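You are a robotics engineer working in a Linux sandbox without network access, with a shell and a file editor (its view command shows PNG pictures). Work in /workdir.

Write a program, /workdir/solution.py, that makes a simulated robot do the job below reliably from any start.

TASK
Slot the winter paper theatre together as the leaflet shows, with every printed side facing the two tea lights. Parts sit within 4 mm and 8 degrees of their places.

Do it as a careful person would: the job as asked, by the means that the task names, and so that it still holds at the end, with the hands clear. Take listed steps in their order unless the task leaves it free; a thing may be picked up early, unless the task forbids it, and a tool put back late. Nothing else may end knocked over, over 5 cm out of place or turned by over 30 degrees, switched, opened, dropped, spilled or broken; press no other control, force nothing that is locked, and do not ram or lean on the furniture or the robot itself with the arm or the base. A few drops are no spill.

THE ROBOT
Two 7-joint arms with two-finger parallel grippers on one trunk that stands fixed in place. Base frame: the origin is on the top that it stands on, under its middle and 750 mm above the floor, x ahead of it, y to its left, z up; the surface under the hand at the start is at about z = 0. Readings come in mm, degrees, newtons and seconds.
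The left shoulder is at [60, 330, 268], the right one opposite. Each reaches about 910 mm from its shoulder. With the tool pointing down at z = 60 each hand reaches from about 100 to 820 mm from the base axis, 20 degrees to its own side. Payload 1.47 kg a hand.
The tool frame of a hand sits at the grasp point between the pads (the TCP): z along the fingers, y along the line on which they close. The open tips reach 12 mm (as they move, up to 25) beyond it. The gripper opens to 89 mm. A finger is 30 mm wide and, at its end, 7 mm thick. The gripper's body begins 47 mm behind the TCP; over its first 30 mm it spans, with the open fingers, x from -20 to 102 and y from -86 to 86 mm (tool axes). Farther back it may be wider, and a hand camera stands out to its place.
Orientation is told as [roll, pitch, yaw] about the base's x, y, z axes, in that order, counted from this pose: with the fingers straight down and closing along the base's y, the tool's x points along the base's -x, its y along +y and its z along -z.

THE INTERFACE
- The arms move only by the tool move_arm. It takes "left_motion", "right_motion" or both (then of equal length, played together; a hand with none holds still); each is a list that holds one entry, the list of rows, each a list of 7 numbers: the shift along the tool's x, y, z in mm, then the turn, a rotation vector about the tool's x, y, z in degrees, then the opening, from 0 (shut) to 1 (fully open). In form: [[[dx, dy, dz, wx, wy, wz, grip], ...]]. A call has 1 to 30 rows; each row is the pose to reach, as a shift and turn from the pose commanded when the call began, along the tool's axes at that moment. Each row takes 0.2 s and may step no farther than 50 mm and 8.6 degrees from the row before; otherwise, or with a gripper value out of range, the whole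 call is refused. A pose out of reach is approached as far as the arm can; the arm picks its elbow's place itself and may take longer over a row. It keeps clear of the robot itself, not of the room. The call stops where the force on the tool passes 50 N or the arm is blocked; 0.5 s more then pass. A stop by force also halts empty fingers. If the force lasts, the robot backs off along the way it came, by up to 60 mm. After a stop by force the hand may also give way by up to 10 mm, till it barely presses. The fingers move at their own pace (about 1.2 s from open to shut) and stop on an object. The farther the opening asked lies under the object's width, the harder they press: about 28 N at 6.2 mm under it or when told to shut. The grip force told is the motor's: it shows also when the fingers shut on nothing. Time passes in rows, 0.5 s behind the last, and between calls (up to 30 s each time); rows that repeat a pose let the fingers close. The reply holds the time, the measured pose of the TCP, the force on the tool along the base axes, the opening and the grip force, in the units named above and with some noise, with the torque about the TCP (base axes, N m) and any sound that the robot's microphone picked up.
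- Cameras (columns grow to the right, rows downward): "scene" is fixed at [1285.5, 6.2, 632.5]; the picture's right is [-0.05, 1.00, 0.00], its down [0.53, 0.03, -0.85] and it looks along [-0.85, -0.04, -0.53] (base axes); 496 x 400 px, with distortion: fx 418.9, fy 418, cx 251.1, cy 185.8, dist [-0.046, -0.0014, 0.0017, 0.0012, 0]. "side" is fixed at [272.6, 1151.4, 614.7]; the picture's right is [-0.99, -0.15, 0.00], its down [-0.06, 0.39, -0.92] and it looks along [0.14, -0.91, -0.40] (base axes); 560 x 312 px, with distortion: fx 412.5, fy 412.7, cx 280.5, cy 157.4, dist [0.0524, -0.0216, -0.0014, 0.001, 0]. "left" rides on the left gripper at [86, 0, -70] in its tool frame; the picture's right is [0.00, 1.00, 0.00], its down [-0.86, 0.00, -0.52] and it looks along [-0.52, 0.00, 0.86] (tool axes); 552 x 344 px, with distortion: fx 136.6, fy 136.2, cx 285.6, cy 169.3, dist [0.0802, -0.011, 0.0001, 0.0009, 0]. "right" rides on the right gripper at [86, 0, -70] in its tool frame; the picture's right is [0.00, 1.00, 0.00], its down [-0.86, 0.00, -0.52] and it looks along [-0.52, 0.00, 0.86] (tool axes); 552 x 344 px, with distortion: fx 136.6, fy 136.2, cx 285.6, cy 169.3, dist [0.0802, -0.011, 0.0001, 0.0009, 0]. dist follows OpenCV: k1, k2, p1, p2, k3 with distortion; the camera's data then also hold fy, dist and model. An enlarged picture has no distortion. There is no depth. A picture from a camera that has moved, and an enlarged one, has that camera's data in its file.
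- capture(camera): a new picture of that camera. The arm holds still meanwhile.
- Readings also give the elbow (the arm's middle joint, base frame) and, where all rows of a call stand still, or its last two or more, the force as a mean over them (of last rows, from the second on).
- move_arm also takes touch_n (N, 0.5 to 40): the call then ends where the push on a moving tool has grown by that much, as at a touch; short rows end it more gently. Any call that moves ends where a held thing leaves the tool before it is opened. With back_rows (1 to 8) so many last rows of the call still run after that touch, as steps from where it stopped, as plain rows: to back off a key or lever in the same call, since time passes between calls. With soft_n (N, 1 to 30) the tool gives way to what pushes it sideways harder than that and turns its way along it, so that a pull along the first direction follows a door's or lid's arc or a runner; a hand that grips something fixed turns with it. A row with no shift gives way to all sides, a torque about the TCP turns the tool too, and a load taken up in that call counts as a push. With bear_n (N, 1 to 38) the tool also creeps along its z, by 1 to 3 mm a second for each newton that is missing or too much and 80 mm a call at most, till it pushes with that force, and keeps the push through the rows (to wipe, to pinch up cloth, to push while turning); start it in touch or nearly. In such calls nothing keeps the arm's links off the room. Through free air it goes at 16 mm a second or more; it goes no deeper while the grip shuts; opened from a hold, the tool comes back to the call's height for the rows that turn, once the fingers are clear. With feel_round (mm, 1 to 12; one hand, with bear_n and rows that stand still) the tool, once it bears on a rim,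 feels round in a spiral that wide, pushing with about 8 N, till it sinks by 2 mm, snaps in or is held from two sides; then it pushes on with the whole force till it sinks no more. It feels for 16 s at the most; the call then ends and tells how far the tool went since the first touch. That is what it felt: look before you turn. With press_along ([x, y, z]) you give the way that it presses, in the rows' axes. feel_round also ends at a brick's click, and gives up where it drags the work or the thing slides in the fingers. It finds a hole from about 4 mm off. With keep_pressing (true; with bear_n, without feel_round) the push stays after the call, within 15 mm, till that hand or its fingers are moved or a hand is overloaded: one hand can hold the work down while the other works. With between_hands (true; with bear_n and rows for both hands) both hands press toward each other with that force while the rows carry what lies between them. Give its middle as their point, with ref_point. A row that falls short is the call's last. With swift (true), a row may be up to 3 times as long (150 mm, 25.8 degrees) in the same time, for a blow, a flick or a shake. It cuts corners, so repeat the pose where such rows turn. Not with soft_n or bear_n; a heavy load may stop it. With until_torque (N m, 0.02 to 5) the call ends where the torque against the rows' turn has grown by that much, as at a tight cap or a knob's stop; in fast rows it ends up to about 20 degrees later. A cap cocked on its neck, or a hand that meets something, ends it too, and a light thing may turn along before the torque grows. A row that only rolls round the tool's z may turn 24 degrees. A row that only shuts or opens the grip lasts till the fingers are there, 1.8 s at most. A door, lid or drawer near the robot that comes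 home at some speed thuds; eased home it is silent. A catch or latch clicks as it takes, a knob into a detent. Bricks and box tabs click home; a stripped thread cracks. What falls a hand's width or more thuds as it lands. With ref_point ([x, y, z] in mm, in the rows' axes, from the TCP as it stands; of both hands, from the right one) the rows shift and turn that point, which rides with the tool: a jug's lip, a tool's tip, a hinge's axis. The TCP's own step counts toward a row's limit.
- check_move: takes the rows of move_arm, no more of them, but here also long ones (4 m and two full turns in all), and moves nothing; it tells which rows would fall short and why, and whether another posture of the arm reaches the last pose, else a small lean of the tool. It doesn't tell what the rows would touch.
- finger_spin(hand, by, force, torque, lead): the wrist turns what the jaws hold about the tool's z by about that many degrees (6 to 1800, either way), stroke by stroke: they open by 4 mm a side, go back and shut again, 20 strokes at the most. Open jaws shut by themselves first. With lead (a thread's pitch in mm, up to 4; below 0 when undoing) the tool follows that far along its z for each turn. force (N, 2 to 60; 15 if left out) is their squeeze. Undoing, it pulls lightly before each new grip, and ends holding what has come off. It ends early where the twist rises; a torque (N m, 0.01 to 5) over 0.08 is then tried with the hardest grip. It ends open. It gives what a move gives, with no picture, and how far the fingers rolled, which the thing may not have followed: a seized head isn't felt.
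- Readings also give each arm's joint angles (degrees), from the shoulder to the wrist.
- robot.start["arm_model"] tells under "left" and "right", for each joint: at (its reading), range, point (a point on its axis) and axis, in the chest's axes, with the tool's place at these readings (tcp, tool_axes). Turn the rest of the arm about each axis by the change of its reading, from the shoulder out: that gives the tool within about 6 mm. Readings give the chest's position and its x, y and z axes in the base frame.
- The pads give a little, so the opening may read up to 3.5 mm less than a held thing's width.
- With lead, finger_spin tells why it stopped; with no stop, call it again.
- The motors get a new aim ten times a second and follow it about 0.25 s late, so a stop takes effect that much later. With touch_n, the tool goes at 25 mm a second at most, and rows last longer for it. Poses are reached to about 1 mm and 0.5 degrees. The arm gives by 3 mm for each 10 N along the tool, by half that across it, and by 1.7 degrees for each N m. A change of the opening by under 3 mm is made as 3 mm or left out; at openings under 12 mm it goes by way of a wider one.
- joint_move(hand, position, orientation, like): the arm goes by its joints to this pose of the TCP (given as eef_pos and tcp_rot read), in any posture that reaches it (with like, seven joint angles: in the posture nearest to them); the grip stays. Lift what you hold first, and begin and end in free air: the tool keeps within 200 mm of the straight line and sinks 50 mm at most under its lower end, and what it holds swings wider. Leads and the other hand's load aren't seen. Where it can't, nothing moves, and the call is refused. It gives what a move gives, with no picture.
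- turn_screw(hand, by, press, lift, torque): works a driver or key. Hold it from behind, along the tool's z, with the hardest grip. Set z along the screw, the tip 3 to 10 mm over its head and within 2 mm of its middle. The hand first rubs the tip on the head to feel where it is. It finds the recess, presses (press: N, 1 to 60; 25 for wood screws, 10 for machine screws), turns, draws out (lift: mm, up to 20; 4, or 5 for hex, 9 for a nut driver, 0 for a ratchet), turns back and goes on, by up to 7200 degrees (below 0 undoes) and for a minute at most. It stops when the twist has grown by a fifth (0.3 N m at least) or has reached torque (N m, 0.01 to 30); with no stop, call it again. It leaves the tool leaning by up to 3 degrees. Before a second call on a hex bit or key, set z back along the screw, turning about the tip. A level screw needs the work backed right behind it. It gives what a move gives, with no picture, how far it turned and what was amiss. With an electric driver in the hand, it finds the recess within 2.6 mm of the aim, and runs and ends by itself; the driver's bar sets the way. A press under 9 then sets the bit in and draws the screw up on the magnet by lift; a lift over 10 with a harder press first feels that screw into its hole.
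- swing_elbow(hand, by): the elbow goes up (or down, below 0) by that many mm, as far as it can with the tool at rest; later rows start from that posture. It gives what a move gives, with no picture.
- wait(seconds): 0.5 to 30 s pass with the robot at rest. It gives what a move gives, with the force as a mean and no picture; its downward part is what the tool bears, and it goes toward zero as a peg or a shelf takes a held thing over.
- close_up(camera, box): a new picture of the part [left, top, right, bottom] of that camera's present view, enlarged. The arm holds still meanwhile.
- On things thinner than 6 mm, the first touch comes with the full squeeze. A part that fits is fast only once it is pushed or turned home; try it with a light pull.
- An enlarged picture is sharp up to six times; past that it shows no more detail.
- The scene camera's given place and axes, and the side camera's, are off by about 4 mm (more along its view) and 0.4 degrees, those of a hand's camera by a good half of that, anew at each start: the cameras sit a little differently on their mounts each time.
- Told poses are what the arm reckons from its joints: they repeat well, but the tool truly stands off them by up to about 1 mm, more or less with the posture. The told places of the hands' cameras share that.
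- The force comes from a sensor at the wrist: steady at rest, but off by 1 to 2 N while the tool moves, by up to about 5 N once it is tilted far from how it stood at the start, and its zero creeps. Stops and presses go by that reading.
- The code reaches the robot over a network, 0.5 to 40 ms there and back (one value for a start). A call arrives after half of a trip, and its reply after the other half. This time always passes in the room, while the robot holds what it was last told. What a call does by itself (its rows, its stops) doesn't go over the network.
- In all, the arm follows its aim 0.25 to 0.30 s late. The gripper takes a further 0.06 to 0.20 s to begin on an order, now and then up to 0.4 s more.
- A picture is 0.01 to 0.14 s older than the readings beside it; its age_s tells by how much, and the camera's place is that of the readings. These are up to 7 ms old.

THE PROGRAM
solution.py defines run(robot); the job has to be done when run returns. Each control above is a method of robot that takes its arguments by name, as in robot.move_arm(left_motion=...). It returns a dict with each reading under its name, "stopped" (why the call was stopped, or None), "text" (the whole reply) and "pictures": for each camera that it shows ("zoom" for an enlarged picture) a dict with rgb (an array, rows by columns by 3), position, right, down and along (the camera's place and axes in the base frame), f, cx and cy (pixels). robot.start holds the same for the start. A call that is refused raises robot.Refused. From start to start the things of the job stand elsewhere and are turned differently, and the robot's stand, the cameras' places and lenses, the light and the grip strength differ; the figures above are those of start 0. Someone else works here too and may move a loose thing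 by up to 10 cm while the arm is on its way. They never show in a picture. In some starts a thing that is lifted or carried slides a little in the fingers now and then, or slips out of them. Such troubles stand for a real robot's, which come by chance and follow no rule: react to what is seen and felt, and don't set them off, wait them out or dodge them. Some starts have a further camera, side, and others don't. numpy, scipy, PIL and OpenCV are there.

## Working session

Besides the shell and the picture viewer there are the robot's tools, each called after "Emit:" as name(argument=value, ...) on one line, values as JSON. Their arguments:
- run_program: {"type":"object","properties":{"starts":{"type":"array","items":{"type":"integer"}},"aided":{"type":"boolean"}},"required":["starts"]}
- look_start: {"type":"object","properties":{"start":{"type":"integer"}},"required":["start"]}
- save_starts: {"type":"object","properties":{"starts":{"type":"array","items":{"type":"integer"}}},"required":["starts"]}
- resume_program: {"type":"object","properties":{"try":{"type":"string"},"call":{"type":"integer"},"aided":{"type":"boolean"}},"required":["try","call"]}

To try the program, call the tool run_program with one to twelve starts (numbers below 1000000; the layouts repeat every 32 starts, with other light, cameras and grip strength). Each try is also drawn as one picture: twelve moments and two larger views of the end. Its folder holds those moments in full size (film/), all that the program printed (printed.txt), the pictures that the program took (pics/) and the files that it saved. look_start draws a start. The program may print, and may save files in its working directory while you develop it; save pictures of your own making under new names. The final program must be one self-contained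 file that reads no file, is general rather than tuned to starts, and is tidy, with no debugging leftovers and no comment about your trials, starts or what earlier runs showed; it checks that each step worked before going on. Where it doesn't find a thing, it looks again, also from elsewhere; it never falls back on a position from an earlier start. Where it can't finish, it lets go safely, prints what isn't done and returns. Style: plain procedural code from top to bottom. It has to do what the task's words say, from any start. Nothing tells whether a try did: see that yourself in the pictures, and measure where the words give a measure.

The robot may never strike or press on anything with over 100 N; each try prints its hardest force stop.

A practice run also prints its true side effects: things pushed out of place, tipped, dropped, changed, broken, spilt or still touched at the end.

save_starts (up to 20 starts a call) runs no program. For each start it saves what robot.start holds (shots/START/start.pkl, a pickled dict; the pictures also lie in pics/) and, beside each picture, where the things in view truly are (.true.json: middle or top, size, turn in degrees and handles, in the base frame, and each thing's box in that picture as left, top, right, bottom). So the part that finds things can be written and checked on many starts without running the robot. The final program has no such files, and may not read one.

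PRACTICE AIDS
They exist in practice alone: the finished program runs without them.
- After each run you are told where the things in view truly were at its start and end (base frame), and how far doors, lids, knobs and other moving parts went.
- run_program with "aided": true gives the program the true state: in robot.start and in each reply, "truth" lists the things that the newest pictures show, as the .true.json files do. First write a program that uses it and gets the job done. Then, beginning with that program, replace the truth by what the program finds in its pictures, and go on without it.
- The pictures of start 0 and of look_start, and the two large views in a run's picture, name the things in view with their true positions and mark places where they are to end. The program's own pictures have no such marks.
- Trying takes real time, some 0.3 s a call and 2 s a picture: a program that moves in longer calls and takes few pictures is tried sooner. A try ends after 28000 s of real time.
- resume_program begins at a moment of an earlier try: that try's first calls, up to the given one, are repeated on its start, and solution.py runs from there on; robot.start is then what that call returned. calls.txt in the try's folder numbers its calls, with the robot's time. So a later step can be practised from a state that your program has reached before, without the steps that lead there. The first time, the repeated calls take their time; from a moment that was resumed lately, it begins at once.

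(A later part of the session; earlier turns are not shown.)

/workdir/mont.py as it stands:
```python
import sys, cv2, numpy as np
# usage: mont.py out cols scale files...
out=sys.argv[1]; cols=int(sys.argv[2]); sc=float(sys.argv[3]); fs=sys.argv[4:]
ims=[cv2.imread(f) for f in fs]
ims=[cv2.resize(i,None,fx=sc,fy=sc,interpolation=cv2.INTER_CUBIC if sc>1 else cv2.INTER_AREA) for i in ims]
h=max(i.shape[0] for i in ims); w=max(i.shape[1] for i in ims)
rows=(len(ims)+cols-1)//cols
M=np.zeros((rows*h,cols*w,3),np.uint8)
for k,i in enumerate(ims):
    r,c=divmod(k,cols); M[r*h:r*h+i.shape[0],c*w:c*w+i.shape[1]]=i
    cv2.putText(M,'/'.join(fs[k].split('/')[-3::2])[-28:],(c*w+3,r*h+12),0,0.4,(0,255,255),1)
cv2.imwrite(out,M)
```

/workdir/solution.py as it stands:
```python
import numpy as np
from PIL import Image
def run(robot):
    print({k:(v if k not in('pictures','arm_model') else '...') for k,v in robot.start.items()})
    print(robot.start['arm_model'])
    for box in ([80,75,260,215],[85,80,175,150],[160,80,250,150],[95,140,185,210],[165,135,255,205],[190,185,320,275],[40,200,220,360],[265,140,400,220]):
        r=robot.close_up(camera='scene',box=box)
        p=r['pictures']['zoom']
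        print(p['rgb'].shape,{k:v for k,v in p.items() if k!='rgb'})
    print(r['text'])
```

```bash
cd /workdir; python3 mont.py v/a.png 4 1 $(for i in 0 1 2 3 4 5 6 7 8 9 10 11; do echo shots/$i/pics/000_scene.png; done); python3 mont.py v/b.png 4 1 $(for i in 12 13 14 15 16 17 18 19; do echo shots/$i/pics/000_scene.png; done)
python3 - <<'EOF'
import json,glob,pickle
for i in range(20):
    T={}
    for f in sorted(glob.glob(f'shots/{i}/pics/*.true.json')):
        for t in json.load(open(f))['things']:
            T[(t['name'],tuple(t['centre']))]=t
    s=pickle.load(open(f'shots/{i}/start.pkl','rb'))
    print('==',i,list(s['pictures']),s['left_eef_pos'],s['right_eef_pos'],s['left_tcp_rot'],s['chest position'],s['pictures']['scene']['position'], s['pictures']['scene']['f'], s['pictures']['left']['f'],s['pictures']['left']['rgb'].shape)
    if i<6:
      for k,t in T.items(): print('  ',t['name'],t['centre'],t['size'],t['yaw'],t['tilt'])
EOF
```

```text
== 0 ['scene', 'right', 'left', 'side'] [359.2, 156.2, 314.3] [438.0, -148.7, 257.0] [0.0, 0.0, 0.0] [0.1, 0.1, 267.9] [1285.5    6.2  632.5] 418.9 136.6 (344, 552, 3)
   theatre stage [468.0, -37.0, 9.0] [190.0, 200.0, 18.0] 24.0 0
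   curtain panel [703.0, -288.0, 61.0] [150.0, 3.0, 112.0] 138.0 3
   icicle panel [759.0, -227.0, 61.0] [150.0, 3.0, 112.0] 138.0 0
   forest panel [678.0, -316.0, 61.0] [150.0, 3.0, 112.0] 138.0 0
   hill panel [732.0, -257.0, 61.0] [150.0, 3.0, 112.0] 138.0 0
   night sky panel [651.0, -345.0, 61.0] [150.0, 3.0, 112.0] 138.0 0
   card cottage [257.0, 116.0, 37.0] [42.0, 3.0, 64.0] 135.0 0
   card deer [209.0, 164.0, 34.0] [38.0, 3.0, 58.0] 135.0 0
   card fox [269.0, 182.0, 29.0] [33.0, 3.0, 48.0] 135.0 0
   card snowman [226.0, 226.0, 34.0] [24.0, 3.0, 57.0] 135.0 0
   card sleigh [317.0, 134.0, 23.0] [42.0, 3.0, 35.0] 135.0 0
   notched comb [618.0, -207.0, 20.0] [140.0, 3.0, 30.0] -132.0 0
   battery tea light [360.0, 190.0, 23.0] [37.0, 37.0, 35.0] 135.0 0
   notched comb [591.0, -183.0, 20.0] [140.0, 3.0, 30.0] -132.0 0
   battery tea light [257.0, 313.0, 23.0] [37.0, 37.0, 35.0] -90.0 0
   star crest [194.0, 102.0, 28.0] [146.0, 3.0, 45.0] 135.0 0
== 1 ['scene', 'right', 'left', 'side'] [361.0, 290.0, 339.3] [457.7, -71.0, 256.5] [0.1, 0.0, 0.0] [-0.0, -0.1, 267.9] [838.5 492.9 904.3] 386.9 136.6 (344, 552, 3)
   theatre stage [575.0, -13.0, 9.0] [190.0, 200.0, 18.0] -14.0 0
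   curtain panel [561.0, -358.0, 61.0] [150.0, 3.0, 112.0] 89.0 3
   icicle panel [643.0, -358.0, 61.0] [150.0, 3.0, 112.0] 89.0 0
   forest panel [523.0, -357.0, 61.0] [150.0, 3.0, 112.0] 89.0 0
   hill panel [603.0, -358.0, 61.0] [150.0, 3.0, 112.0] 89.0 0
   night sky panel [483.0, -357.0, 61.0] [150.0, 3.0, 112.0] 89.0 0
   card cottage [505.0, 238.0, 37.0] [42.0, 3.0, 64.0] 92.0 0
   card deer [503.0, 306.0, 34.0] [38.0, 3.0, 58.0] 92.0 0
   card fox [559.0, 278.0, 29.0] [33.0, 3.0, 48.0] 92.0 0
   card snowman [557.0, 340.0, 34.0] [24.0, 3.0, 57.0] 92.0 0
   card sleigh [561.0, 211.0, 23.0] [42.0, 3.0, 35.0] 92.0 0
   notched comb [564.0, -241.0, 20.0] [140.0, 3.0, 30.0] 179.0 0
   battery tea light [467.0, 402.0, 23.0] [37.0, 37.0, 35.0] 65.0 0
   notched comb [565.0, -204.0, 20.0] [140.0, 3.0, 30.0] 179.0 0
   battery tea light [650.0, 282.0, 23.0] [37.0, 37.0, 35.0] 46.0 0
   star crest [449.0, 271.0, 28.0] [146.0, 3.0, 45.0] 92.0 0
== 2 ['scene', 'right', 'left', 'side'] [452.9, 283.1, 265.4] [376.5, -574.5, 432.7] [-0.1, 0.0, 0.1] [0.0, 0.0, 268.0] [1316.1 -272.9 1167.9] 496.6 136.6 (344, 552, 3)
   theatre stage [413.0, -89.0, 9.0] [190.0, 200.0, 18.0] -144.0 0
   curtain panel [704.0, -257.0, 61.0] [150.0, 3.0, 112.0] 138.0 3
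   icicle panel [759.0, -196.0, 61.0] [150.0, 3.0, 112.0] 138.0 0
   forest panel [678.0, -285.0, 61.0] [150.0, 3.0, 112.0] 138.0 0
   hill panel [732.0, -226.0, 61.0] [150.0, 3.0, 112.0] 138.0 0
   night sky panel [651.0, -314.0, 61.0] [150.0, 3.0, 112.0] 138.0 0
   card cottage [251.0, 101.0, 37.0] [42.0, 3.0, 64.0] 128.0 0
   card deer [209.0, 154.0, 34.0] [38.0, 3.0, 58.0] 128.0 0
   card fox [270.0, 165.0, 29.0] [33.0, 3.0, 48.0] 128.0 0
   card snowman [232.0, 214.0, 34.0] [24.0, 3.0, 57.0] 128.0 0
   card sleigh [312.0, 113.0, 23.0] [42.0, 3.0, 35.0] 128.0 0
   notched comb [619.0, -176.0, 20.0] [140.0, 3.0, 30.0] -132.0 0
   battery tea light [198.0, 271.0, 23.0] [37.0, 37.0, 35.0] 62.0 0
   notched comb [592.0, -151.0, 20.0] [140.0, 3.0, 30.0] -132.0 0
   battery tea light [302.0, 280.0, 23.0] [37.0, 37.0, 35.0] -10.0 0
   star crest [186.0, 94.0, 28.0] [146.0, 3.0, 45.0] 128.0 0
== 3 ['scene', 'right', 'left', 'side'] [433.2, 311.6, 250.2] [386.5, -59.9, 321.7] [-0.1, 0.1, 0.1] [-0.1, 0.4, 268.0] [ 947.4 -670.5  737.2] 434.4 136.6 (344, 552, 3)
   theatre stage [495.0, 4.0, 9.0] [190.0, 200.0, 18.0] -96.0 0
   curtain panel [540.0, -392.0, 61.0] [150.0, 3.0, 112.0] 80.0 3
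   icicle panel [621.0, -406.0, 61.0] [150.0, 3.0, 112.0] 80.0 0
   forest panel [502.0, -385.0, 61.0] [150.0, 3.0, 112.0] 80.0 0
   hill panel [581.0, -399.0, 61.0] [150.0, 3.0, 112.0] 80.0 0
   night sky panel [463.0, -378.0, 61.0] [150.0, 3.0, 112.0] 80.0 0
   card cottage [515.0, 245.0, 37.0] [42.0, 3.0, 64.0] 98.0 0
   card deer [505.0, 313.0, 34.0] [38.0, 3.0, 58.0] 98.0 0
   card fox [563.0, 291.0, 29.0] [33.0, 3.0, 48.0] 98.0 0
   card snowman [554.0, 352.0, 34.0] [24.0, 3.0, 57.0] 98.0 0
   card sleigh [573.0, 225.0, 23.0] [42.0, 3.0, 35.0] 98.0 0
   notched comb [562.0, -277.0, 20.0] [140.0, 3.0, 30.0] 170.0 0
   battery tea light [475.0, 406.0, 23.0] [37.0, 37.0, 35.0] -108.0 0
   notched comb [568.0, -240.0, 20.0] [140.0, 3.0, 30.0] 170.0 0
   battery tea light [626.0, 269.0, 23.0] [37.0, 37.0, 35.0] 155.0 0
   star crest [455.0, 272.0, 28.0] [146.0, 3.0, 45.0] 98.0 0
== 4 ['scene', 'right', 'left', 'side'] [375.0, 112.1, 319.9] [384.7, -257.4, 295.8] [0.0, 0.1, 0.1] [0.0, 0.0, 268.0] [1036.3  364.9  721.5] 453.7 136.6 (344, 552, 3)
   theatre stage [565.0, -185.0, 9.0] [190.0, 200.0, 18.0] -180.0 0
   curtain panel [539.0, -541.0, 61.0] [150.0, 3.0, 112.0] 95.0 3
   icicle panel [621.0, -534.0, 61.0] [150.0, 3.0, 112.0] 95.0 0
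   forest panel [502.0, -544.0, 61.0] [150.0, 3.0, 112.0] 95.0 0
   hill panel [581.0, -537.0, 61.0] [150.0, 3.0, 112.0] 95.0 0
   night sky panel [462.0, -548.0, 61.0] [150.0, 3.0, 112.0] 95.0 0
   card cottage [489.0, 57.0, 37.0] [42.0, 3.0, 64.0] 90.0 0
   card deer [490.0, 125.0, 34.0] [38.0, 3.0, 58.0] 90.0 0
   card fox [545.0, 95.0, 29.0] [33.0, 3.0, 48.0] 90.0 0
   card snowman [545.0, 157.0, 34.0] [24.0, 3.0, 57.0] 90.0 0
   card sleigh [544.0, 28.0, 23.0] [42.0, 3.0, 35.0] 90.0 0
   notched comb [531.0, -424.0, 20.0] [140.0, 3.0, 30.0] -175.0 0
   battery tea light [495.0, 207.0, 23.0] [37.0, 37.0, 35.0] 136.0 0
   notched comb [528.0, -387.0, 20.0] [140.0, 3.0, 30.0] -175.0 0
   battery tea light [587.0, 180.0, 23.0] [37.0, 37.0, 35.0] 82.0 0
   star crest [435.0, 93.0, 28.0] [146.0, 3.0, 45.0] 90.0 0
== 5 ['scene', 'right', 'left', 'side'] [447.3, 118.6, 278.8] [460.1, -333.7, 254.7] [0.0, 0.1, 0.1] [0.1, 0.1, 267.9] [780.4 346.4 890.5] 360.6 136.6 (344, 552, 3)
   theatre stage [549.0, -230.0, 9.0] [190.0, 200.0, 18.0] -131.0 0
   curtain panel [563.0, -561.0, 61.0] [150.0, 3.0, 112.0] 90.0 3
   icicle panel [645.0, -561.0, 61.0] [150.0, 3.0, 112.0] 90.0 0
   forest panel [525.0, -560.0, 61.0] [150.0, 3.0, 112.0] 90.0 0
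   hill panel [605.0, -561.0, 61.0] [150.0, 3.0, 112.0] 90.0 0
   night sky panel [485.0, -560.0, 61.0] [150.0, 3.0, 112.0] 90.0 0
   card cottage [514.0, 50.0, 37.0] [42.0, 3.0, 64.0] 90.0 0
   card deer [514.0, 118.0, 34.0] [38.0, 3.0, 58.0] 90.0 0
   card fox [569.0, 88.0, 29.0] [33.0, 3.0, 48.0] 90.0 0
   card snowman [569.0, 150.0, 34.0] [24.0, 3.0, 57.0] 90.0 0
   card sleigh [569.0, 21.0, 23.0] [42.0, 3.0, 35.0] 90.0 0
   notched comb [566.0, -444.0, 20.0] [140.0, 3.0, 30.0] 180.0 0
   battery tea light [523.0, 208.0, 23.0] [37.0, 37.0, 35.0] 89.0 0
   notched comb [566.0, -407.0, 20.0] [140.0, 3.0, 30.0] 180.0 0
   battery tea light [354.0, 70.0, 18.0] [37.0, 37.0, 35.0] 11.0 0
   star crest [459.0, 85.0, 28.0] [146.0, 3.0, 45.0] 90.0 0
== 6 ['scene', 'right', 'left', 'side'] [400.3, 230.8, 295.1] [440.7, -141.7, 268.8] [0.0, 0.0, -0.1] [-0.0, 0.0, 268.0] [1167.7  572.8 1084.4] 545.3 136.6 (344, 552, 3)
== 7 ['scene', 'right', 'left', 'side'] [384.7, 257.7, 289.2] [370.0, -127.5, 345.9] [0.0, 0.0, 0.0] [0.0, 0.2, 268.1] [1007.9  559.6  744.5] 450.6 136.6 (344, 552, 3)
== 8 ['scene', 'right', 'left', 'side'] [378.4, 100.7, 308.0] [413.5, -207.3, 304.8] [0.0, 0.0, -0.1] [0.1, -0.1, 268.0] [1074.7  528.8 1059.6] 545.3 136.6 (344, 552, 3)
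== 9 ['scene', 'right', 'left', 'side'] [440.5, 141.5, 285.7] [372.7, -273.7, 334.1] [0.0, 0.0, -0.1] [-0.2, 0.2, 268.1] [1023.5 -822.7  698.4] 460.8 136.6 (344, 552, 3)
== 10 ['scene', 'right', 'left', 'side'] [340.9, 397.4, 341.3] [385.1, 68.0, 335.7] [0.0, 0.1, 0.0] [0.1, -0.1, 268.2] [1037.6  817.   613. ] 457.0 136.6 (344, 552, 3)
== 11 ['scene', 'right', 'left', 'side'] [407.3, 219.7, 316.6] [429.3, -172.9, 280.8] [0.0, 0.0, -0.1] [0.0, 0.1, 267.9] [1141.1  421.1  712. ] 460.9 136.6 (344, 552, 3)
== 12 ['scene', 'right', 'left', 'side'] [450.1, 106.9, 269.2] [410.0, -216.1, 313.9] [0.0, 0.0, 0.0] [-0.1, 0.1, 268.1] [920.  464.1 726.2] 447.7 136.6 (344, 552, 3)
== 13 ['scene', 'right', 'left', 'side'] [388.9, 45.7, 329.5] [411.2, -348.3, 298.3] [-0.1, 0.0, 0.0] [0.0, 0.1, 268.0] [964.4 382.6 778.9] 384.7 136.6 (344, 552, 3)
== 14 ['scene', 'right', 'left', 'side'] [451.7, 100.8, 248.1] [463.1, -323.1, 268.8] [0.1, 0.1, 0.0] [0.1, -0.1, 267.9] [1099.6  364.8  750.2] 485.0 136.6 (344, 552, 3)
== 15 ['scene', 'right', 'left', 'side'] [400.3, 232.7, 301.8] [382.6, -566.6, 443.9] [-0.1, 0.0, 0.0] [0.0, -0.0, 268.1] [1051.6 -212.5 1028.6] 359.6 136.6 (344, 552, 3)
== 16 ['scene', 'right', 'left', 'side'] [378.5, 98.1, 288.9] [376.1, -270.1, 350.9] [0.1, 0.0, -0.1] [-0.1, 0.1, 267.8] [1270.   591.8  893.8] 545.3 136.6 (344, 552, 3)
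== 17 ['scene', 'right', 'left', 'side'] [459.9, 51.2, 245.3] [403.8, -226.6, 298.4] [0.0, 0.0, 0.0] [0.0, 0.1, 267.9] [1243.   575.4  920.2] 545.3 136.6 (344, 552, 3)
== 18 ['scene', 'right', 'left', 'side'] [392.4, 245.2, 312.7] [461.8, -34.9, 246.1] [0.0, 0.0, -0.1] [0.1, -0.1, 267.9] [ 989.2 -536.9  846.7] 424.4 136.6 (344, 552, 3)
== 19 ['scene', 'right', 'left', 'side'] [443.7, 131.9, 281.9] [416.7, -327.0, 252.1] [0.1, -0.1, -0.1] [0.3, 0.0, 268.0] [953.3 189.6 935.8] 393.3 136.6 (344, 552, 3)
```

View /workdir/v/a.png

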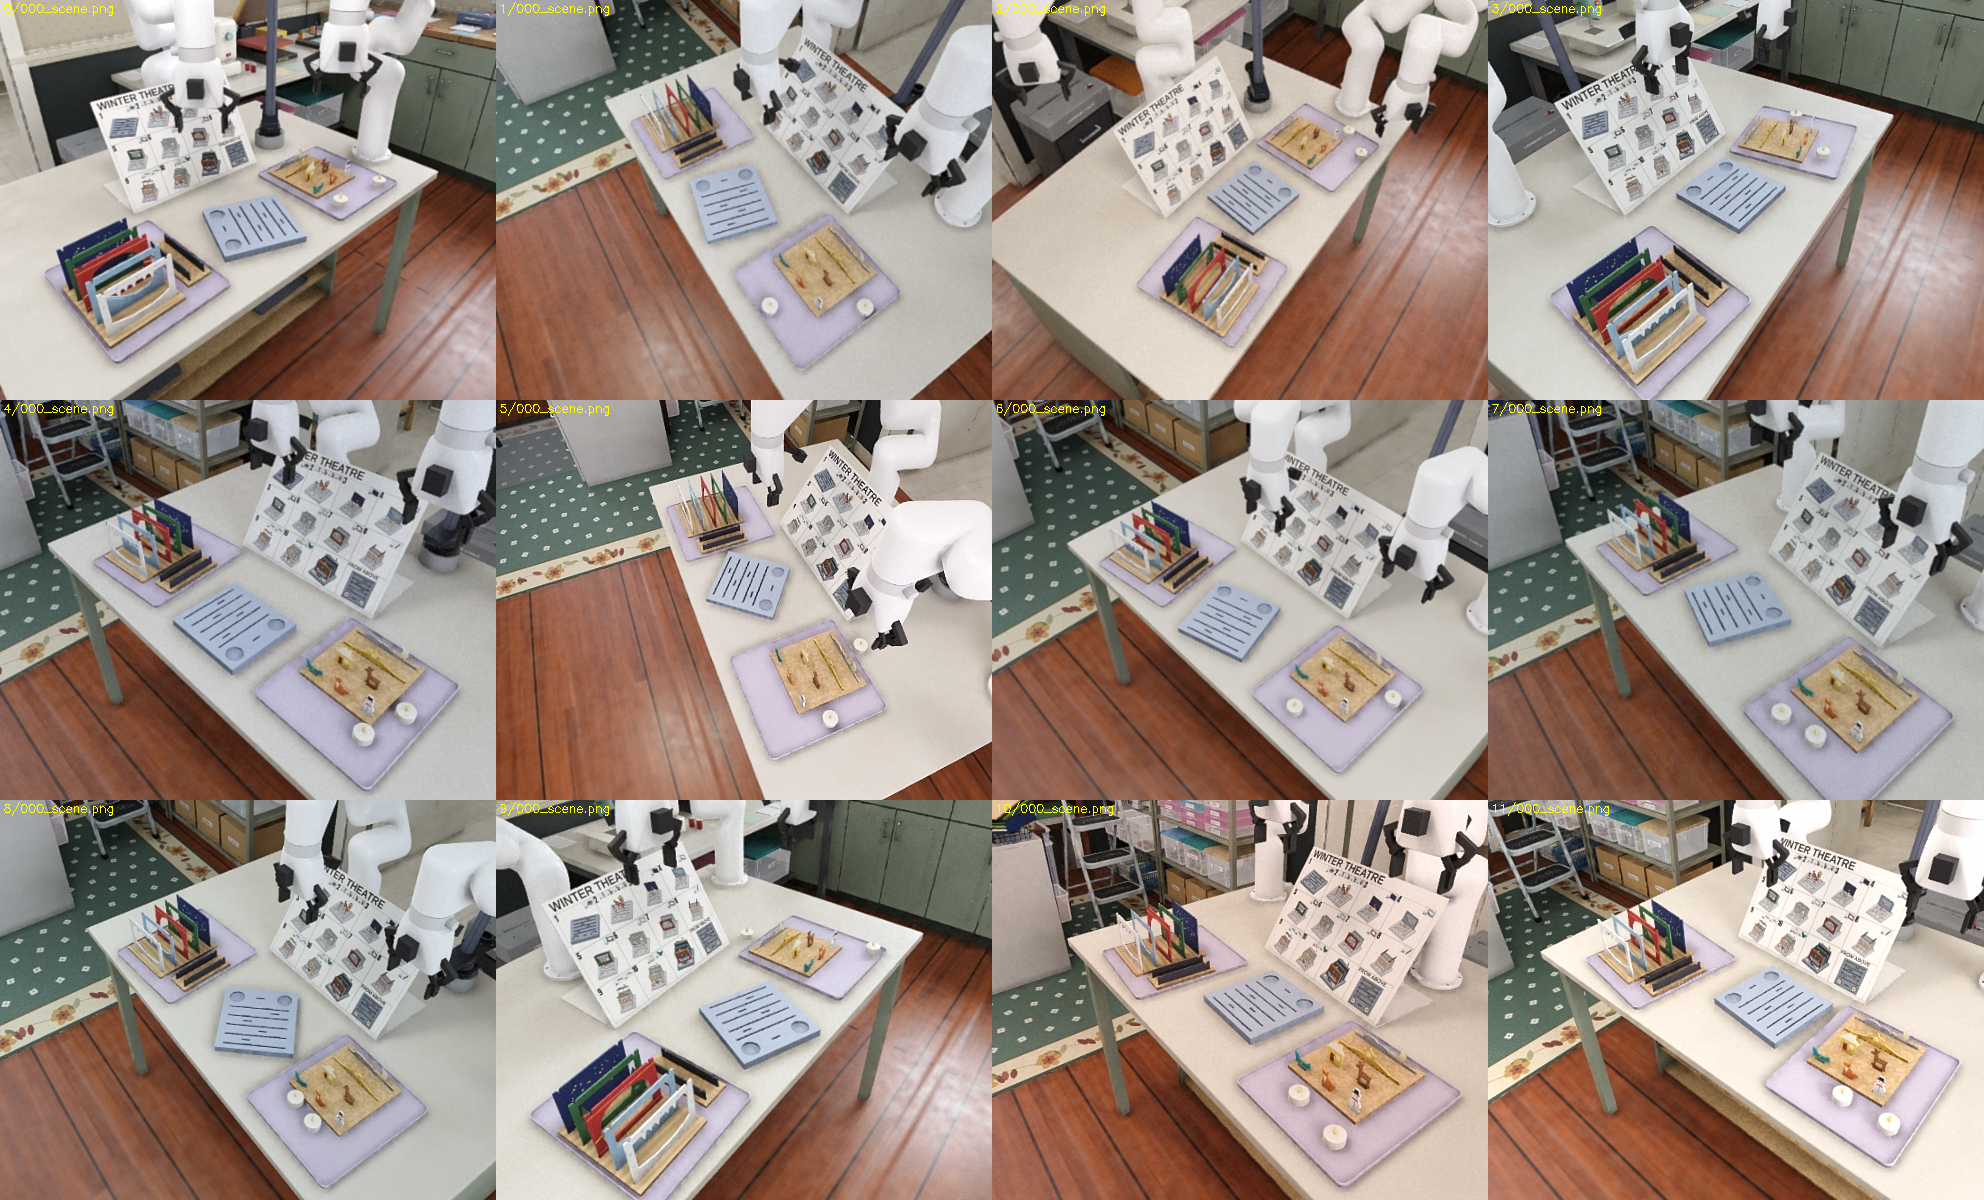

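View /workdir/v/b.png

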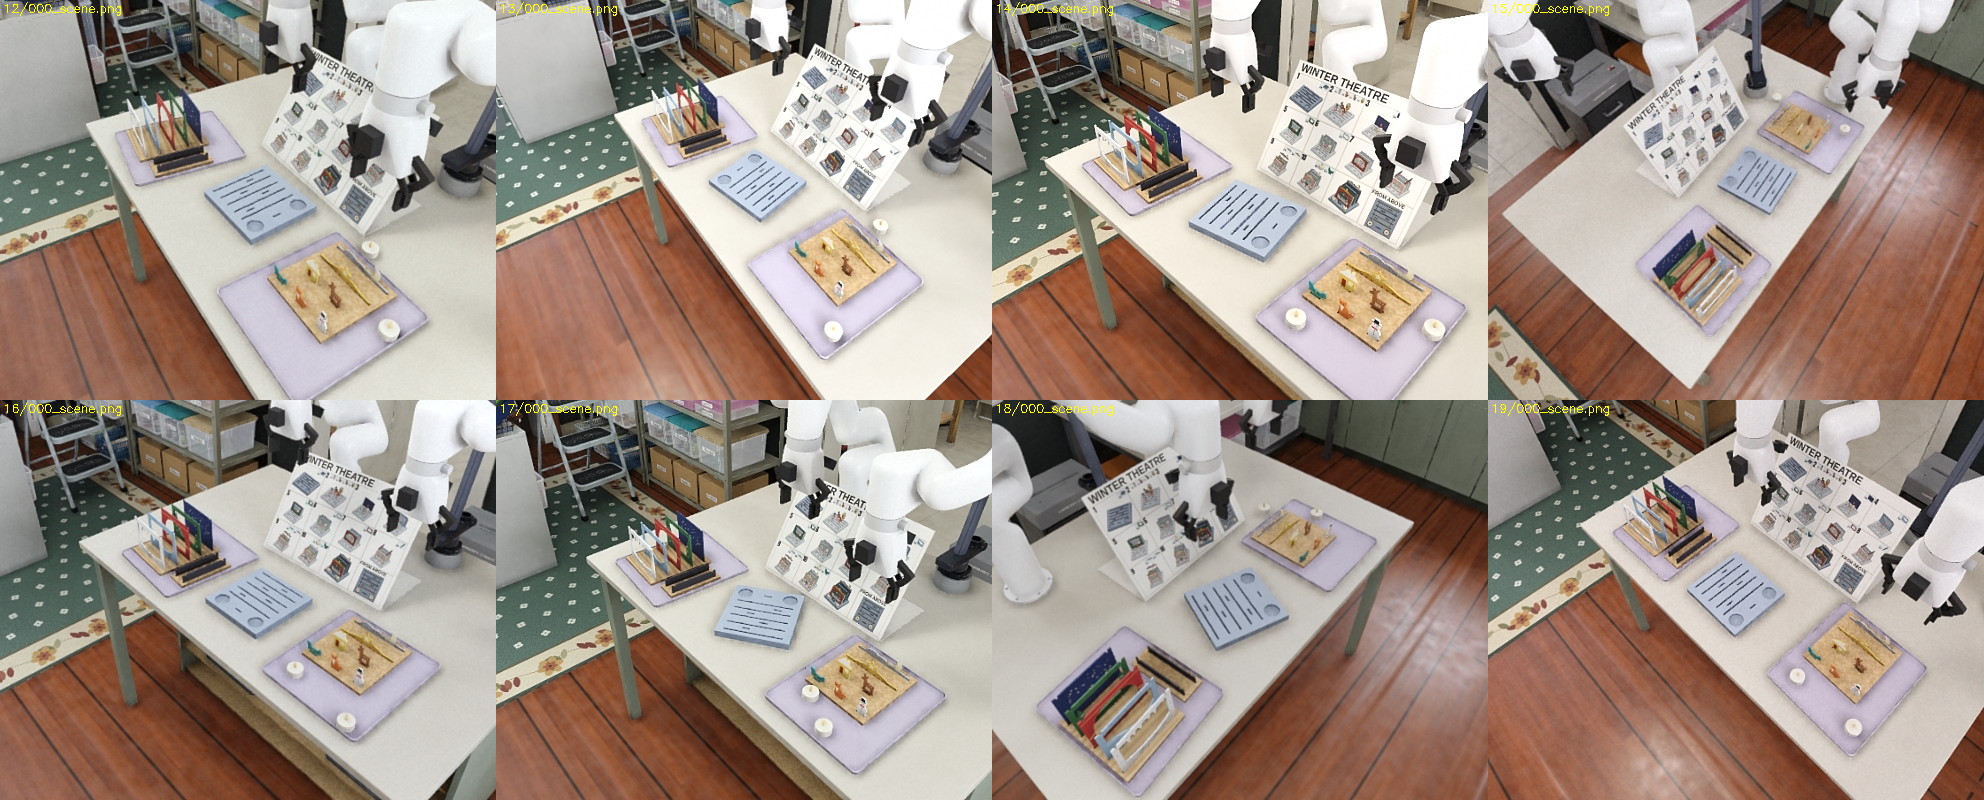

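```bash
cd /workdir; cat > truth.py <<'EOF'
import json,glob,pickle,numpy as np
def truth(i):
    T={}
    for f in sorted(glob.glob(f'shots/{i}/pics/*.true.json')):
        for t in json.load(open(f))['things']:
            T[(t['name'],tuple(t['centre']))]=t
    return list(T.values())
def start(i): return pickle.load(open(f'shots/{i}/start.pkl','rb'))
EOF
python3 - <<'EOF'
from truth import *
np.set_printoptions(precision=1,suppress=True,linewidth=200)
def R(a): a=np.radians(a); return np.array([[np.cos(a),-np.sin(a)],[np.sin(a),np.cos(a)]])
A={}
for i in range(20):
    T=truth(i); D={}
    for t in T: D.setdefault(t['name'],[]).append(t)
    st=D['theatre stage'][0]; p=D['curtain panel'][0]; c=D['card cottage'][0]
    print(i,len(T),'stage',st['centre'][:2],st['yaw'],'| panels',p['centre'][:2],p['yaw'],'| figs',c['centre'][:2],c['yaw'],'| lights',[(t['centre']) for t in D['battery tea light']], [n for n in D if 'moon' in n or 'cloud' in n])
    for n,ts in D.items():
        for k,t in enumerate(sorted(ts,key=lambda t:np.hypot(*(np.array(t['centre'][:2])-p['centre'][:2])))):
            ref=p if ('panel' in n or 'comb' in n) else c
            if 'stage' in n or 'light' in n: continue
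            A.setdefault((n,k),[]).append([*(R(-ref['yaw'])@(np.array(t['centre'][:2])-ref['centre'][:2])),(t['yaw']-ref['yaw']+180)%360-180,t['tilt']])
for k,v in A.items(): print(k,np.mean(v,0),np.std(v,0))
EOF
```

```text
0 16 stage [468.0, -37.0] 24.0 | panels [703.0, -288.0] 138.0 | figs [257.0, 116.0] 135.0 | lights [[360.0, 190.0, 23.0], [257.0, 313.0, 23.0]] []
1 16 stage [575.0, -13.0] -14.0 | panels [561.0, -358.0] 89.0 | figs [505.0, 238.0] 92.0 | lights [[467.0, 402.0, 23.0], [650.0, 282.0, 23.0]] []
2 16 stage [413.0, -89.0] -144.0 | panels [704.0, -257.0] 138.0 | figs [251.0, 101.0] 128.0 | lights [[198.0, 271.0, 23.0], [302.0, 280.0, 23.0]] []
3 16 stage [495.0, 4.0] -96.0 | panels [540.0, -392.0] 80.0 | figs [515.0, 245.0] 98.0 | lights [[475.0, 406.0, 23.0], [626.0, 269.0, 23.0]] []
4 16 stage [565.0, -185.0] -180.0 | panels [539.0, -541.0] 95.0 | figs [489.0, 57.0] 90.0 | lights [[495.0, 207.0, 23.0], [587.0, 180.0, 23.0]] []
5 16 stage [549.0, -230.0] -131.0 | panels [563.0, -561.0] 90.0 | figs [514.0, 50.0] 90.0 | lights [[523.0, 208.0, 23.0], [354.0, 70.0, 18.0]] []
6 16 stage [571.0, -129.0] -74.0 | panels [564.0, -475.0] 98.0 | figs [514.0, 150.0] 90.0 | lights [[462.0, 307.0, 23.0], [643.0, 170.0, 23.0]] []
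7 16 stage [518.0, -61.0] -107.0 | panels [540.0, -411.0] 92.0 | figs [514.0, 250.0] 90.0 | lights [[639.0, 230.0, 23.0], [623.0, 303.0, 23.0]] []
8 16 stage [534.0, -190.0] -43.0 | panels [565.0, -560.0] 95.0 | figs [514.0, 50.0] 90.0 | lights [[605.0, 46.0, 23.0], [613.0, 114.0, 23.0]] []
9 16 stage [581.0, -207.0] 69.0 | panels [569.0, -560.0] 93.0 | figs [514.0, 50.0] 90.0 | lights [[339.0, 67.0, 18.0], [657.0, 209.0, 23.0]] []
10 16 stage [490.0, 167.0] -93.0 | panels [557.0, -190.0] 85.0 | figs [511.0, 406.0] 89.0 | lights [[636.0, 525.0, 23.0], [620.0, 425.0, 23.0]] []
11 16 stage [489.0, -63.0] -7.0 | panels [551.0, -448.0] 82.0 | figs [514.0, 150.0] 90.0 | lights [[617.0, 297.0, 23.0], [617.0, 202.0, 23.0]] []
12 16 stage [474.0, -206.0] -177.0 | panels [549.0, -578.0] 83.0 | figs [514.0, 50.0] 90.0 | lights [[468.0, 217.0, 23.0], [356.0, 52.0, 18.0]] []
13 16 stage [513.0, -234.0] 12.0 | panels [541.0, -599.0] 85.0 | figs [514.0, 50.0] 90.0 | lights [[345.0, 70.0, 18.0], [635.0, 207.0, 23.0]] []
14 16 stage [499.0, -235.0] -168.0 | panels [542.0, -596.0] 86.0 | figs [514.0, 50.0] 90.0 | lights [[639.0, 30.0, 23.0], [479.0, 218.0, 23.0]] []
15 16 stage [420.0, -61.0] -40.0 | panels [733.0, -289.0] 131.0 | figs [257.0, 116.0] 135.0 | lights [[256.0, 287.0, 23.0], [62.0, 73.0, 18.0]] []
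16 16 stage [528.0, -208.0] 91.0 | panels [543.0, -546.0] 85.0 | figs [514.0, 50.0] 90.0 | lights [[639.0, 30.0, 23.0], [668.0, 199.0, 23.0]] []
17 16 stage [511.0, -236.0] -56.0 | panels [551.0, -608.0] 85.0 | figs [514.0, 50.0] 90.0 | lights [[611.0, 41.0, 23.0], [657.0, 124.0, 23.0]] []
18 16 stage [533.0, -25.0] 159.0 | panels [552.0, -407.0] 95.0 | figs [514.0, 250.0] 90.0 | lights [[485.0, 412.0, 23.0], [341.0, 333.0, 18.0]] []
19 16 stage [553.0, -251.0] 179.0 | panels [539.0, -597.0] 91.0 | figs [493.0, 58.0] 89.0 | lights [[617.0, 35.0, 23.0], [618.0, 205.0, 23.0]] []
('curtain panel', 0) [0. 0. 0. 3.] [0. 0. 0. 0.]
('icicle panel', 0) [  0.  -82.5   0.    0. ] [0.6 0.4 0.  0. ]
('forest panel', 0) [ 0.2 37.6  0.   0. ] [0.6 0.5 0.  0. ]
('hill panel', 0) [  0.  -42.4   0.    0. ] [0.5 0.5 0.  0. ]
('night sky panel', 0) [ 0.2 77.6  0.   0. ] [0.6 0.4 0.  0. ]
('card cottage', 0) [0. 0. 0. 0.] [0. 0. 0. 0.]
('card deer', 0) [68.  -0.1  0.   0. ] [0.2 0.4 0.  0. ]
('card fox', 0) [ 38.2 -55.    0.    0. ] [0.3 0.4 0.  0. ]
('card snowman', 0) [100.  -55.1   0.    0. ] [0.2 0.6 0.  0. ]
('card sleigh', 0) [-29. -55.   0.   0.] [0.4 0.2 0.  0. ]
('notched comb', 0) [117.1  -2.5  90.    0. ] [0.5 0.6 0.  0. ]
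('notched comb', 1) [154.   -2.6  90.    0. ] [0.4 0.8 0.  0. ]
('star crest', 0) [35.  54.9  0.   0. ] [0.4 0.4 0.  0. ]
```

```bash
cd /workdir; mkdir -p dev; cat > dev/base0.py <<'EOF'
import time, pickle
import numpy as np, cv2
from scipy.spatial.transform import Rotation as Rot
np.set_printoptions(precision=2,suppress=True,linewidth=200)
DOWN=np.diag([-1.,1,-1])
SH={'left':np.array([60.,330]),'right':np.array([60.,-330])}
S={}
LOG=[]
def rz(a): return Rot.from_euler('z',a,degrees=True).as_matrix()
def pose(h,r=None):
    r=r or S['last']
    return np.array(r[h+'_eef_pos'],float),Rot.from_euler('xyz',r[h+'_tcp_rot'],degrees=True).as_matrix()@DOWN
def call(name,**k):
    t=time.time(); r=getattr(S['robot'],name)(**k)
    if 'left_eef_pos' in r: S['last']=r
    if r.get('stopped'): print('STOP',name,r['stopped'])
    return r
def yaw_of(R): 
    M=R@DOWN; return np.degrees(np.arctan2(-M[0,1],M[1,1]))
def az(h,p): d=p[:2]-SH[h]; return np.degrees(np.arctan2(d[1],d[0]))
def go(h,p,yaw=None,tilt=0,grip=None,step=35,**k):
    p=np.array(p,float); p0,R0=pose(h); y0=yaw_of(R0)
    if grip is not None: S[h+'g']=grip
    g=S.get(h+'g',1)
    if yaw is None: yaw=y0
    j7=S['last'][h+'_joint angles'][6]*(1 if h=='left' else -1)
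    psi0=(y0-az(h,p0)-(180+j7)+180)%360-180+180+j7
    dy=((yaw-az(h,p))%360)-psi0+az(h,p)-az(h,p0)
    T0=Rot.from_matrix((rz(y0)@DOWN).T@R0).as_rotvec(); T1=np.array([0,np.radians(tilt),0])
    n=int(max(1,np.ceil(np.linalg.norm(p-p0)/step),np.ceil((abs(dy)+np.degrees(np.linalg.norm(T1-T0)))/8)))
    P=[(p0+(p-p0)*i/n,rz(y0+dy*i/n)@DOWN@Rot.from_rotvec(T0+(T1-T0)*i/n).as_matrix()) for i in range(1,n+1)]
    b=(p0,R0)
    while P:
        ch,P=P[:20],P[20:]
        rows=[[*map(float,b[1].T@(q-b[0])),*map(float,Rot.from_matrix(b[1].T@R).as_rotvec(degrees=True)),g] for q,R in ch]
        r=call('move_arm',**{h+'_motion':[rows]},**k); b=ch[-1]
        if r['stopped']: break
    return r
def project(pic,X):
    d=np.atleast_2d(X)-pic['position']; x=d@pic['right']; y=d@pic['down']; z=d@pic['along']
    x=x/z;y=y/z
    if 'dist' in pic:
        k1,k2,p1,p2,k3=pic['dist']; r2=x*x+y*y; s=1+k1*r2+k2*r2*r2
        x,y=x*s+2*p1*x*y+p2*(r2+2*x*x),y*s+p1*(r2+2*y*y)+2*p2*x*y
    return np.c_[pic['f']*x+pic['cx'],pic.get('fy',pic['f'])*y+pic['cy']]
def handcam(h):
    s=S['robot'].start; c=dict(s['pictures'][h]); p0,R0=pose(h,s); p,R=pose(h)
    c['position']=p+R@R0.T@(c['position']-p0)
    for k in('right','down','along'): c[k]=R@R0.T@c[k]
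    return c
def zoom(cam,X,mag=6,tag=''):
    c=handcam(cam) if cam in SH else S['robot'].start['pictures'][cam]
    u,v=project(c,np.array(X,float))[0]; H,W=c['rgb'].shape[:2]; w,hh=W/mag/2,H/mag/2
    u=np.clip(u,w,W-w); v=np.clip(v,hh,H-hh)
    r=call('close_up',camera=cam,box=[int(u-w),int(v-hh),int(u+w),int(v+hh)])
    p=r['pictures']['zoom']; LOG.append(dict(tag=tag,cam=cam,pic=p,pose=pose(cam) if cam in SH else None,X=X))
    return p
def save(n='log.pkl'): pickle.dump(LOG,open(n,'wb'))
def T(name):
    return [t for t in S['robot'].start['truth'] if name in t['name']]
def begin(robot): S['robot']=robot; S['last']=robot.start
EOF
cat dev/base0.py - > solution.py <<'EOF'
def run(robot):
    begin(robot)
    st=T('stage')[0]; c=np.array(st['centre'])+[0,0,9]
    t=time.time()
    r=go('left',[400,330,300]); print(time.time()-t,r['text'],list(r['pictures']))
    for yaw in (st['yaw']-90,st['yaw']+180,st['yaw']+90):
        R=rz(yaw)@DOWN
        t=time.time()
        r=go('right',c+[0,0,190]+R@[30,0,0],yaw); print(time.time()-t,yaw,r['text'])
        t=time.time()
        zoom('right',c,2.5,'stage'); print('zoom',time.time()-t)
        for d in ([50,50],[-50,50],[50,-50],[-50,-50]):
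            zoom('right',c+rz(st['yaw'])@[*d,0],6,'stage')
    r=go('right',[480,-420,300],0)
    for box in ([85,80,175,150],[140,65,230,135],[180,60,260,125],[180,100,260,165],[180,135,260,200]):
        robot.close_up(camera='scene',box=box)
    save()
EOF
```

```text
(no output)
```

Emit:
run_program(starts=[0], aided=true)

```text
start 0: the program ran to its end; ended at 14 s after 25 calls; force stops 0; side effects: none; picture: runs/004_start0/film.png
truly, at the start (base frame, mm): theatre stage middle [468.0, -37.0, 9.0], turned 24.0 degrees; curtain panel middle [703.0, -288.0, 61.0], turned 138.0 degrees; icicle panel middle [759.0, -227.0, 61.0], turned 138.0 degrees; forest panel middle [678.0, -316.0, 61.0], turned 138.0 degrees; hill panel middle [732.0, -257.0, 61.0], turned 138.0 degrees; night sky panel middle [651.0, -345.0, 61.0], turned 138.0 degrees; card cottage middle [257.0, 116.0, 37.0], turned 135.0 degrees; card deer middle [209.0, 164.0, 34.0], turned 135.0 degrees; card fox middle [269.0, 182.0, 29.0], turned 135.0 degrees; card snowman middle [226.0, 226.0, 34.0], turned 135.0 degrees; card sleigh middle [317.0, 134.0, 23.0], turned 135.0 degrees; notched comb middle [618.0, -207.0, 20.0], turned -132.0 degrees; battery tea light middle [360.0, 190.0, 23.0], turned 135.0 degrees; notched comb middle [591.0, -183.0, 20.0], turned -132.0 degrees; battery tea light middle [257.0, 313.0, 23.0], turned -90.0 degrees; star crest middle [194.0, 102.0, 28.0], turned 135.0 degrees
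truly, at the end (base frame, mm): theatre stage middle [468.0, -37.0, 9.0], turned 24.0 degrees; curtain panel middle [703.0, -288.0, 61.0], turned 138.0 degrees; icicle panel middle [759.0, -227.0, 61.0], turned 138.0 degrees; forest panel middle [678.0, -316.0, 61.0], turned 138.0 degrees; hill panel middle [732.0, -257.0, 61.0], turned 138.0 degrees; night sky panel middle [651.0, -345.0, 61.0], turned 138.0 degrees; card cottage middle [257.0, 116.0, 37.0], turned 135.0 degrees; card deer middle [209.0, 164.0, 34.0], turned 135.0 degrees; card fox middle [269.0, 182.0, 29.0], turned 135.0 degrees; card snowman middle [226.0, 226.0, 34.0], turned 135.0 degrees; card sleigh middle [317.0, 134.0, 23.0], turned 135.0 degrees; notched comb middle [618.0, -207.0, 20.0], turned -132.0 degrees; battery tea light middle [360.0, 190.0, 23.0], turned 135.0 degrees; notched comb middle [591.0, -183.0, 20.0], turned -132.0 degrees; battery tea light middle [257.0, 313.0, 23.0], turned -90.0 degrees; star crest middle [194.0, 102.0, 28.0], turned 135.0 degrees
f: [70.0, -360.0]
chest position: [0.1, 0.1, 267.9]
chest axes: [[1.0, 0.0001, 0.0], [-0.0001, 1.0, 0.0], [0.0, 0.0, 1.0]] []
1.9117701053619385 -66.0 clock: 4.2
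left_eef_pos: [399.7, 330.1, 300.1]
left_tcp_rot: [0.0, 0.0, 0.0]
left_wrist_force: [0.2, -0.1, 0.2]
left_torque: [0.02, 0.02, 0.0]
left_grip_width: 88.8
left_finger_force: 0.0
left_joint angles: [48.1, -35.9, -36.6, 130.0, -20.8, 80.8, -159.4]
left_elbow: [-8.8, 452.9, 529.9]
right_eef_pos: [455.6, -9.6, 208.0]
right_tcp_rot: [-0.2, -0.1, -65.8]
right_wrist_force: [-0.3, -0.4, 0.1]
right_torque: [0.06, -0.06, 0.01]
right_grip_width: 88.8
right_finger_force: 0.1
right_joint angles: [67.7, 10.0, -30.5, 109.7, 5.6, 62.1, -79.2]
right_elbow: [121.0, -251.9, 549.0]
right joints allow a turn about the tool's z of: [290.0, -90.0]
chest position: [0.1, 0.1, 267.9]
chest axes: [[1.0, 0.0, 0.0], [0.0, 1.0, 0.0], [0.0, 0.0, 1.0]]
zoom 0.612769365310669
2.582454204559326 204.0 clock: 7.2
left_eef_pos: [399.7, 330.1, 300.1]
left_tcp_rot: [0.0, 0.0, 0.0]
left_wrist_force: [-0.1, 0.0, 0.0]
left_torque: [0.0, -0.02, 0.0]
left_grip_width: 88.8
left_finger_force: 0.0
left_joint angles: [48.1, -35.9, -36.7, 129.9, -20.8, 80.8, -159.4]
left_elbow: [-8.8, 452.9, 529.9]
right_eef_pos: [496.0, -24.9, 208.3]
right_tcp_rot: [-0.1, 0.1, -156.2]
right_wrist_force: [-0.1, -0.4, -0.1]
right_torque: [0.06, -0.01, 0.01]
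right_grip_width: 88.8
right_finger_force: 0.0
right_joint angles: [74.2, 16.9, -43.8, 104.2, 13.0, 63.9, 2.1]
right_elbow: [128.0, -222.9, 537.1]
right joints allow a turn about the tool's z of: [200.0, -180.0]
chest position: [0.1, 0.1, 267.9]
chest axes: [[1.0, 0.0, 0.0], [0.0, 1.0, 0.0], [0.0, 0.0, 1.0]]
zoom 0.7153429985046387
2.1926791667938232 114.0 clock: 10.2
left_eef_pos: [399.7, 330.1, 300.1]
left_tcp_rot: [0.0, 0.0, 0.0]
left_wrist_force: [-0.1, -0.1, -0.1]
left_torque: [0.01, -0.02, 0.0]
left_grip_width: 88.8
left_finger_force: 0.0
left_joint angles: [48.1, -35.9, -36.7, 129.9, -20.8, 80.8, -159.4]
left_elbow: [-8.8, 452.9, 529.9]
right_eef_pos: [479.6, -65.3, 207.1]
right_tcp_rot: [-0.3, 0.0, 114.1]
right_wrist_force: [-0.4, -0.2, 0.3]
right_torque: [0.04, -0.05, 0.0]
right_grip_width: 88.8
right_finger_force: 0.0
right_joint angles: [87.6, 11.0, -58.6, 113.2, 10.6, 61.2, 90.3]
right_elbow: [108.1, -249.1, 550.0]
right joints allow a turn about the tool's z of: [110.0, -270.0]
chest position: [0.1, 0.1, 267.9]
chest axes: [[1.0, 0.0, 0.0], [0.0, 1.0, 0.0], [0.0, 0.0, 1.0]]
zoom 0.4228947162628174
```

```bash
cd /workdir; ls runs/004_start0 runs/004_start0/pics; cat runs/004_start0/calls.txt | cut -c1-200 | head -30; P=runs/004_start0/pics; python3 mont.py v/a.png 3 1.2 $(ls $P/*zoom.png | head -15);  python3 mont.py v/b.png 3 1.3 $(ls $P/*zoom.png | tail -5)
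```

```text
runs/004_start0:
calls.txt
film
film.png
log.pkl
pics
printed.txt
solution.py

runs/004_start0/pics:
000_left.json
000_left.png
000_right.json
000_right.png
000_scene.json
000_scene.png
000_side.json
000_side.png
003_zoom.json
003_zoom.png
004_zoom.json
004_zoom.png
005_zoom.json
005_zoom.png
006_zoom.json
006_zoom.png
007_zoom.json
007_zoom.png
010_zoom.json
010_zoom.png
011_zoom.json
011_zoom.png
012_zoom.json
012_zoom.png
013_zoom.json
013_zoom.png
014_zoom.json
014_zoom.png
016_zoom.json
016_zoom.png
017_zoom.json
017_zoom.png
018_zoom.json
018_zoom.png
019_zoom.json
019_zoom.png
020_zoom.json
020_zoom.png
023_zoom.json
023_zoom.png
024_zoom.json
024_zoom.png
025_zoom.json
025_zoom.png
026_zoom.json
026_zoom.png
027_zoom.json
027_zoom.png
1 1.8 s move_arm
2 4.2 s move_arm
3 4.2 s close_up
4 4.2 s close_up
5 4.2 s close_up
6 4.2 s close_up
7 4.2 s close_up
8 7.2 s move_arm
9 7.2 s close_up
10 7.2 s close_up
11 7.2 s close_up
12 7.2 s close_up
13 7.2 s close_up
14 10.2 s move_arm
15 10.2 s close_up
16 10.2 s close_up
17 10.2 s close_up
18 10.2 s close_up
19 10.2 s close_up
20 13.8 s move_arm
21 13.8 s close_up
22 13.8 s close_up
23 13.8 s close_up
24 13.8 s close_up
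25 13.8 s close_up
```

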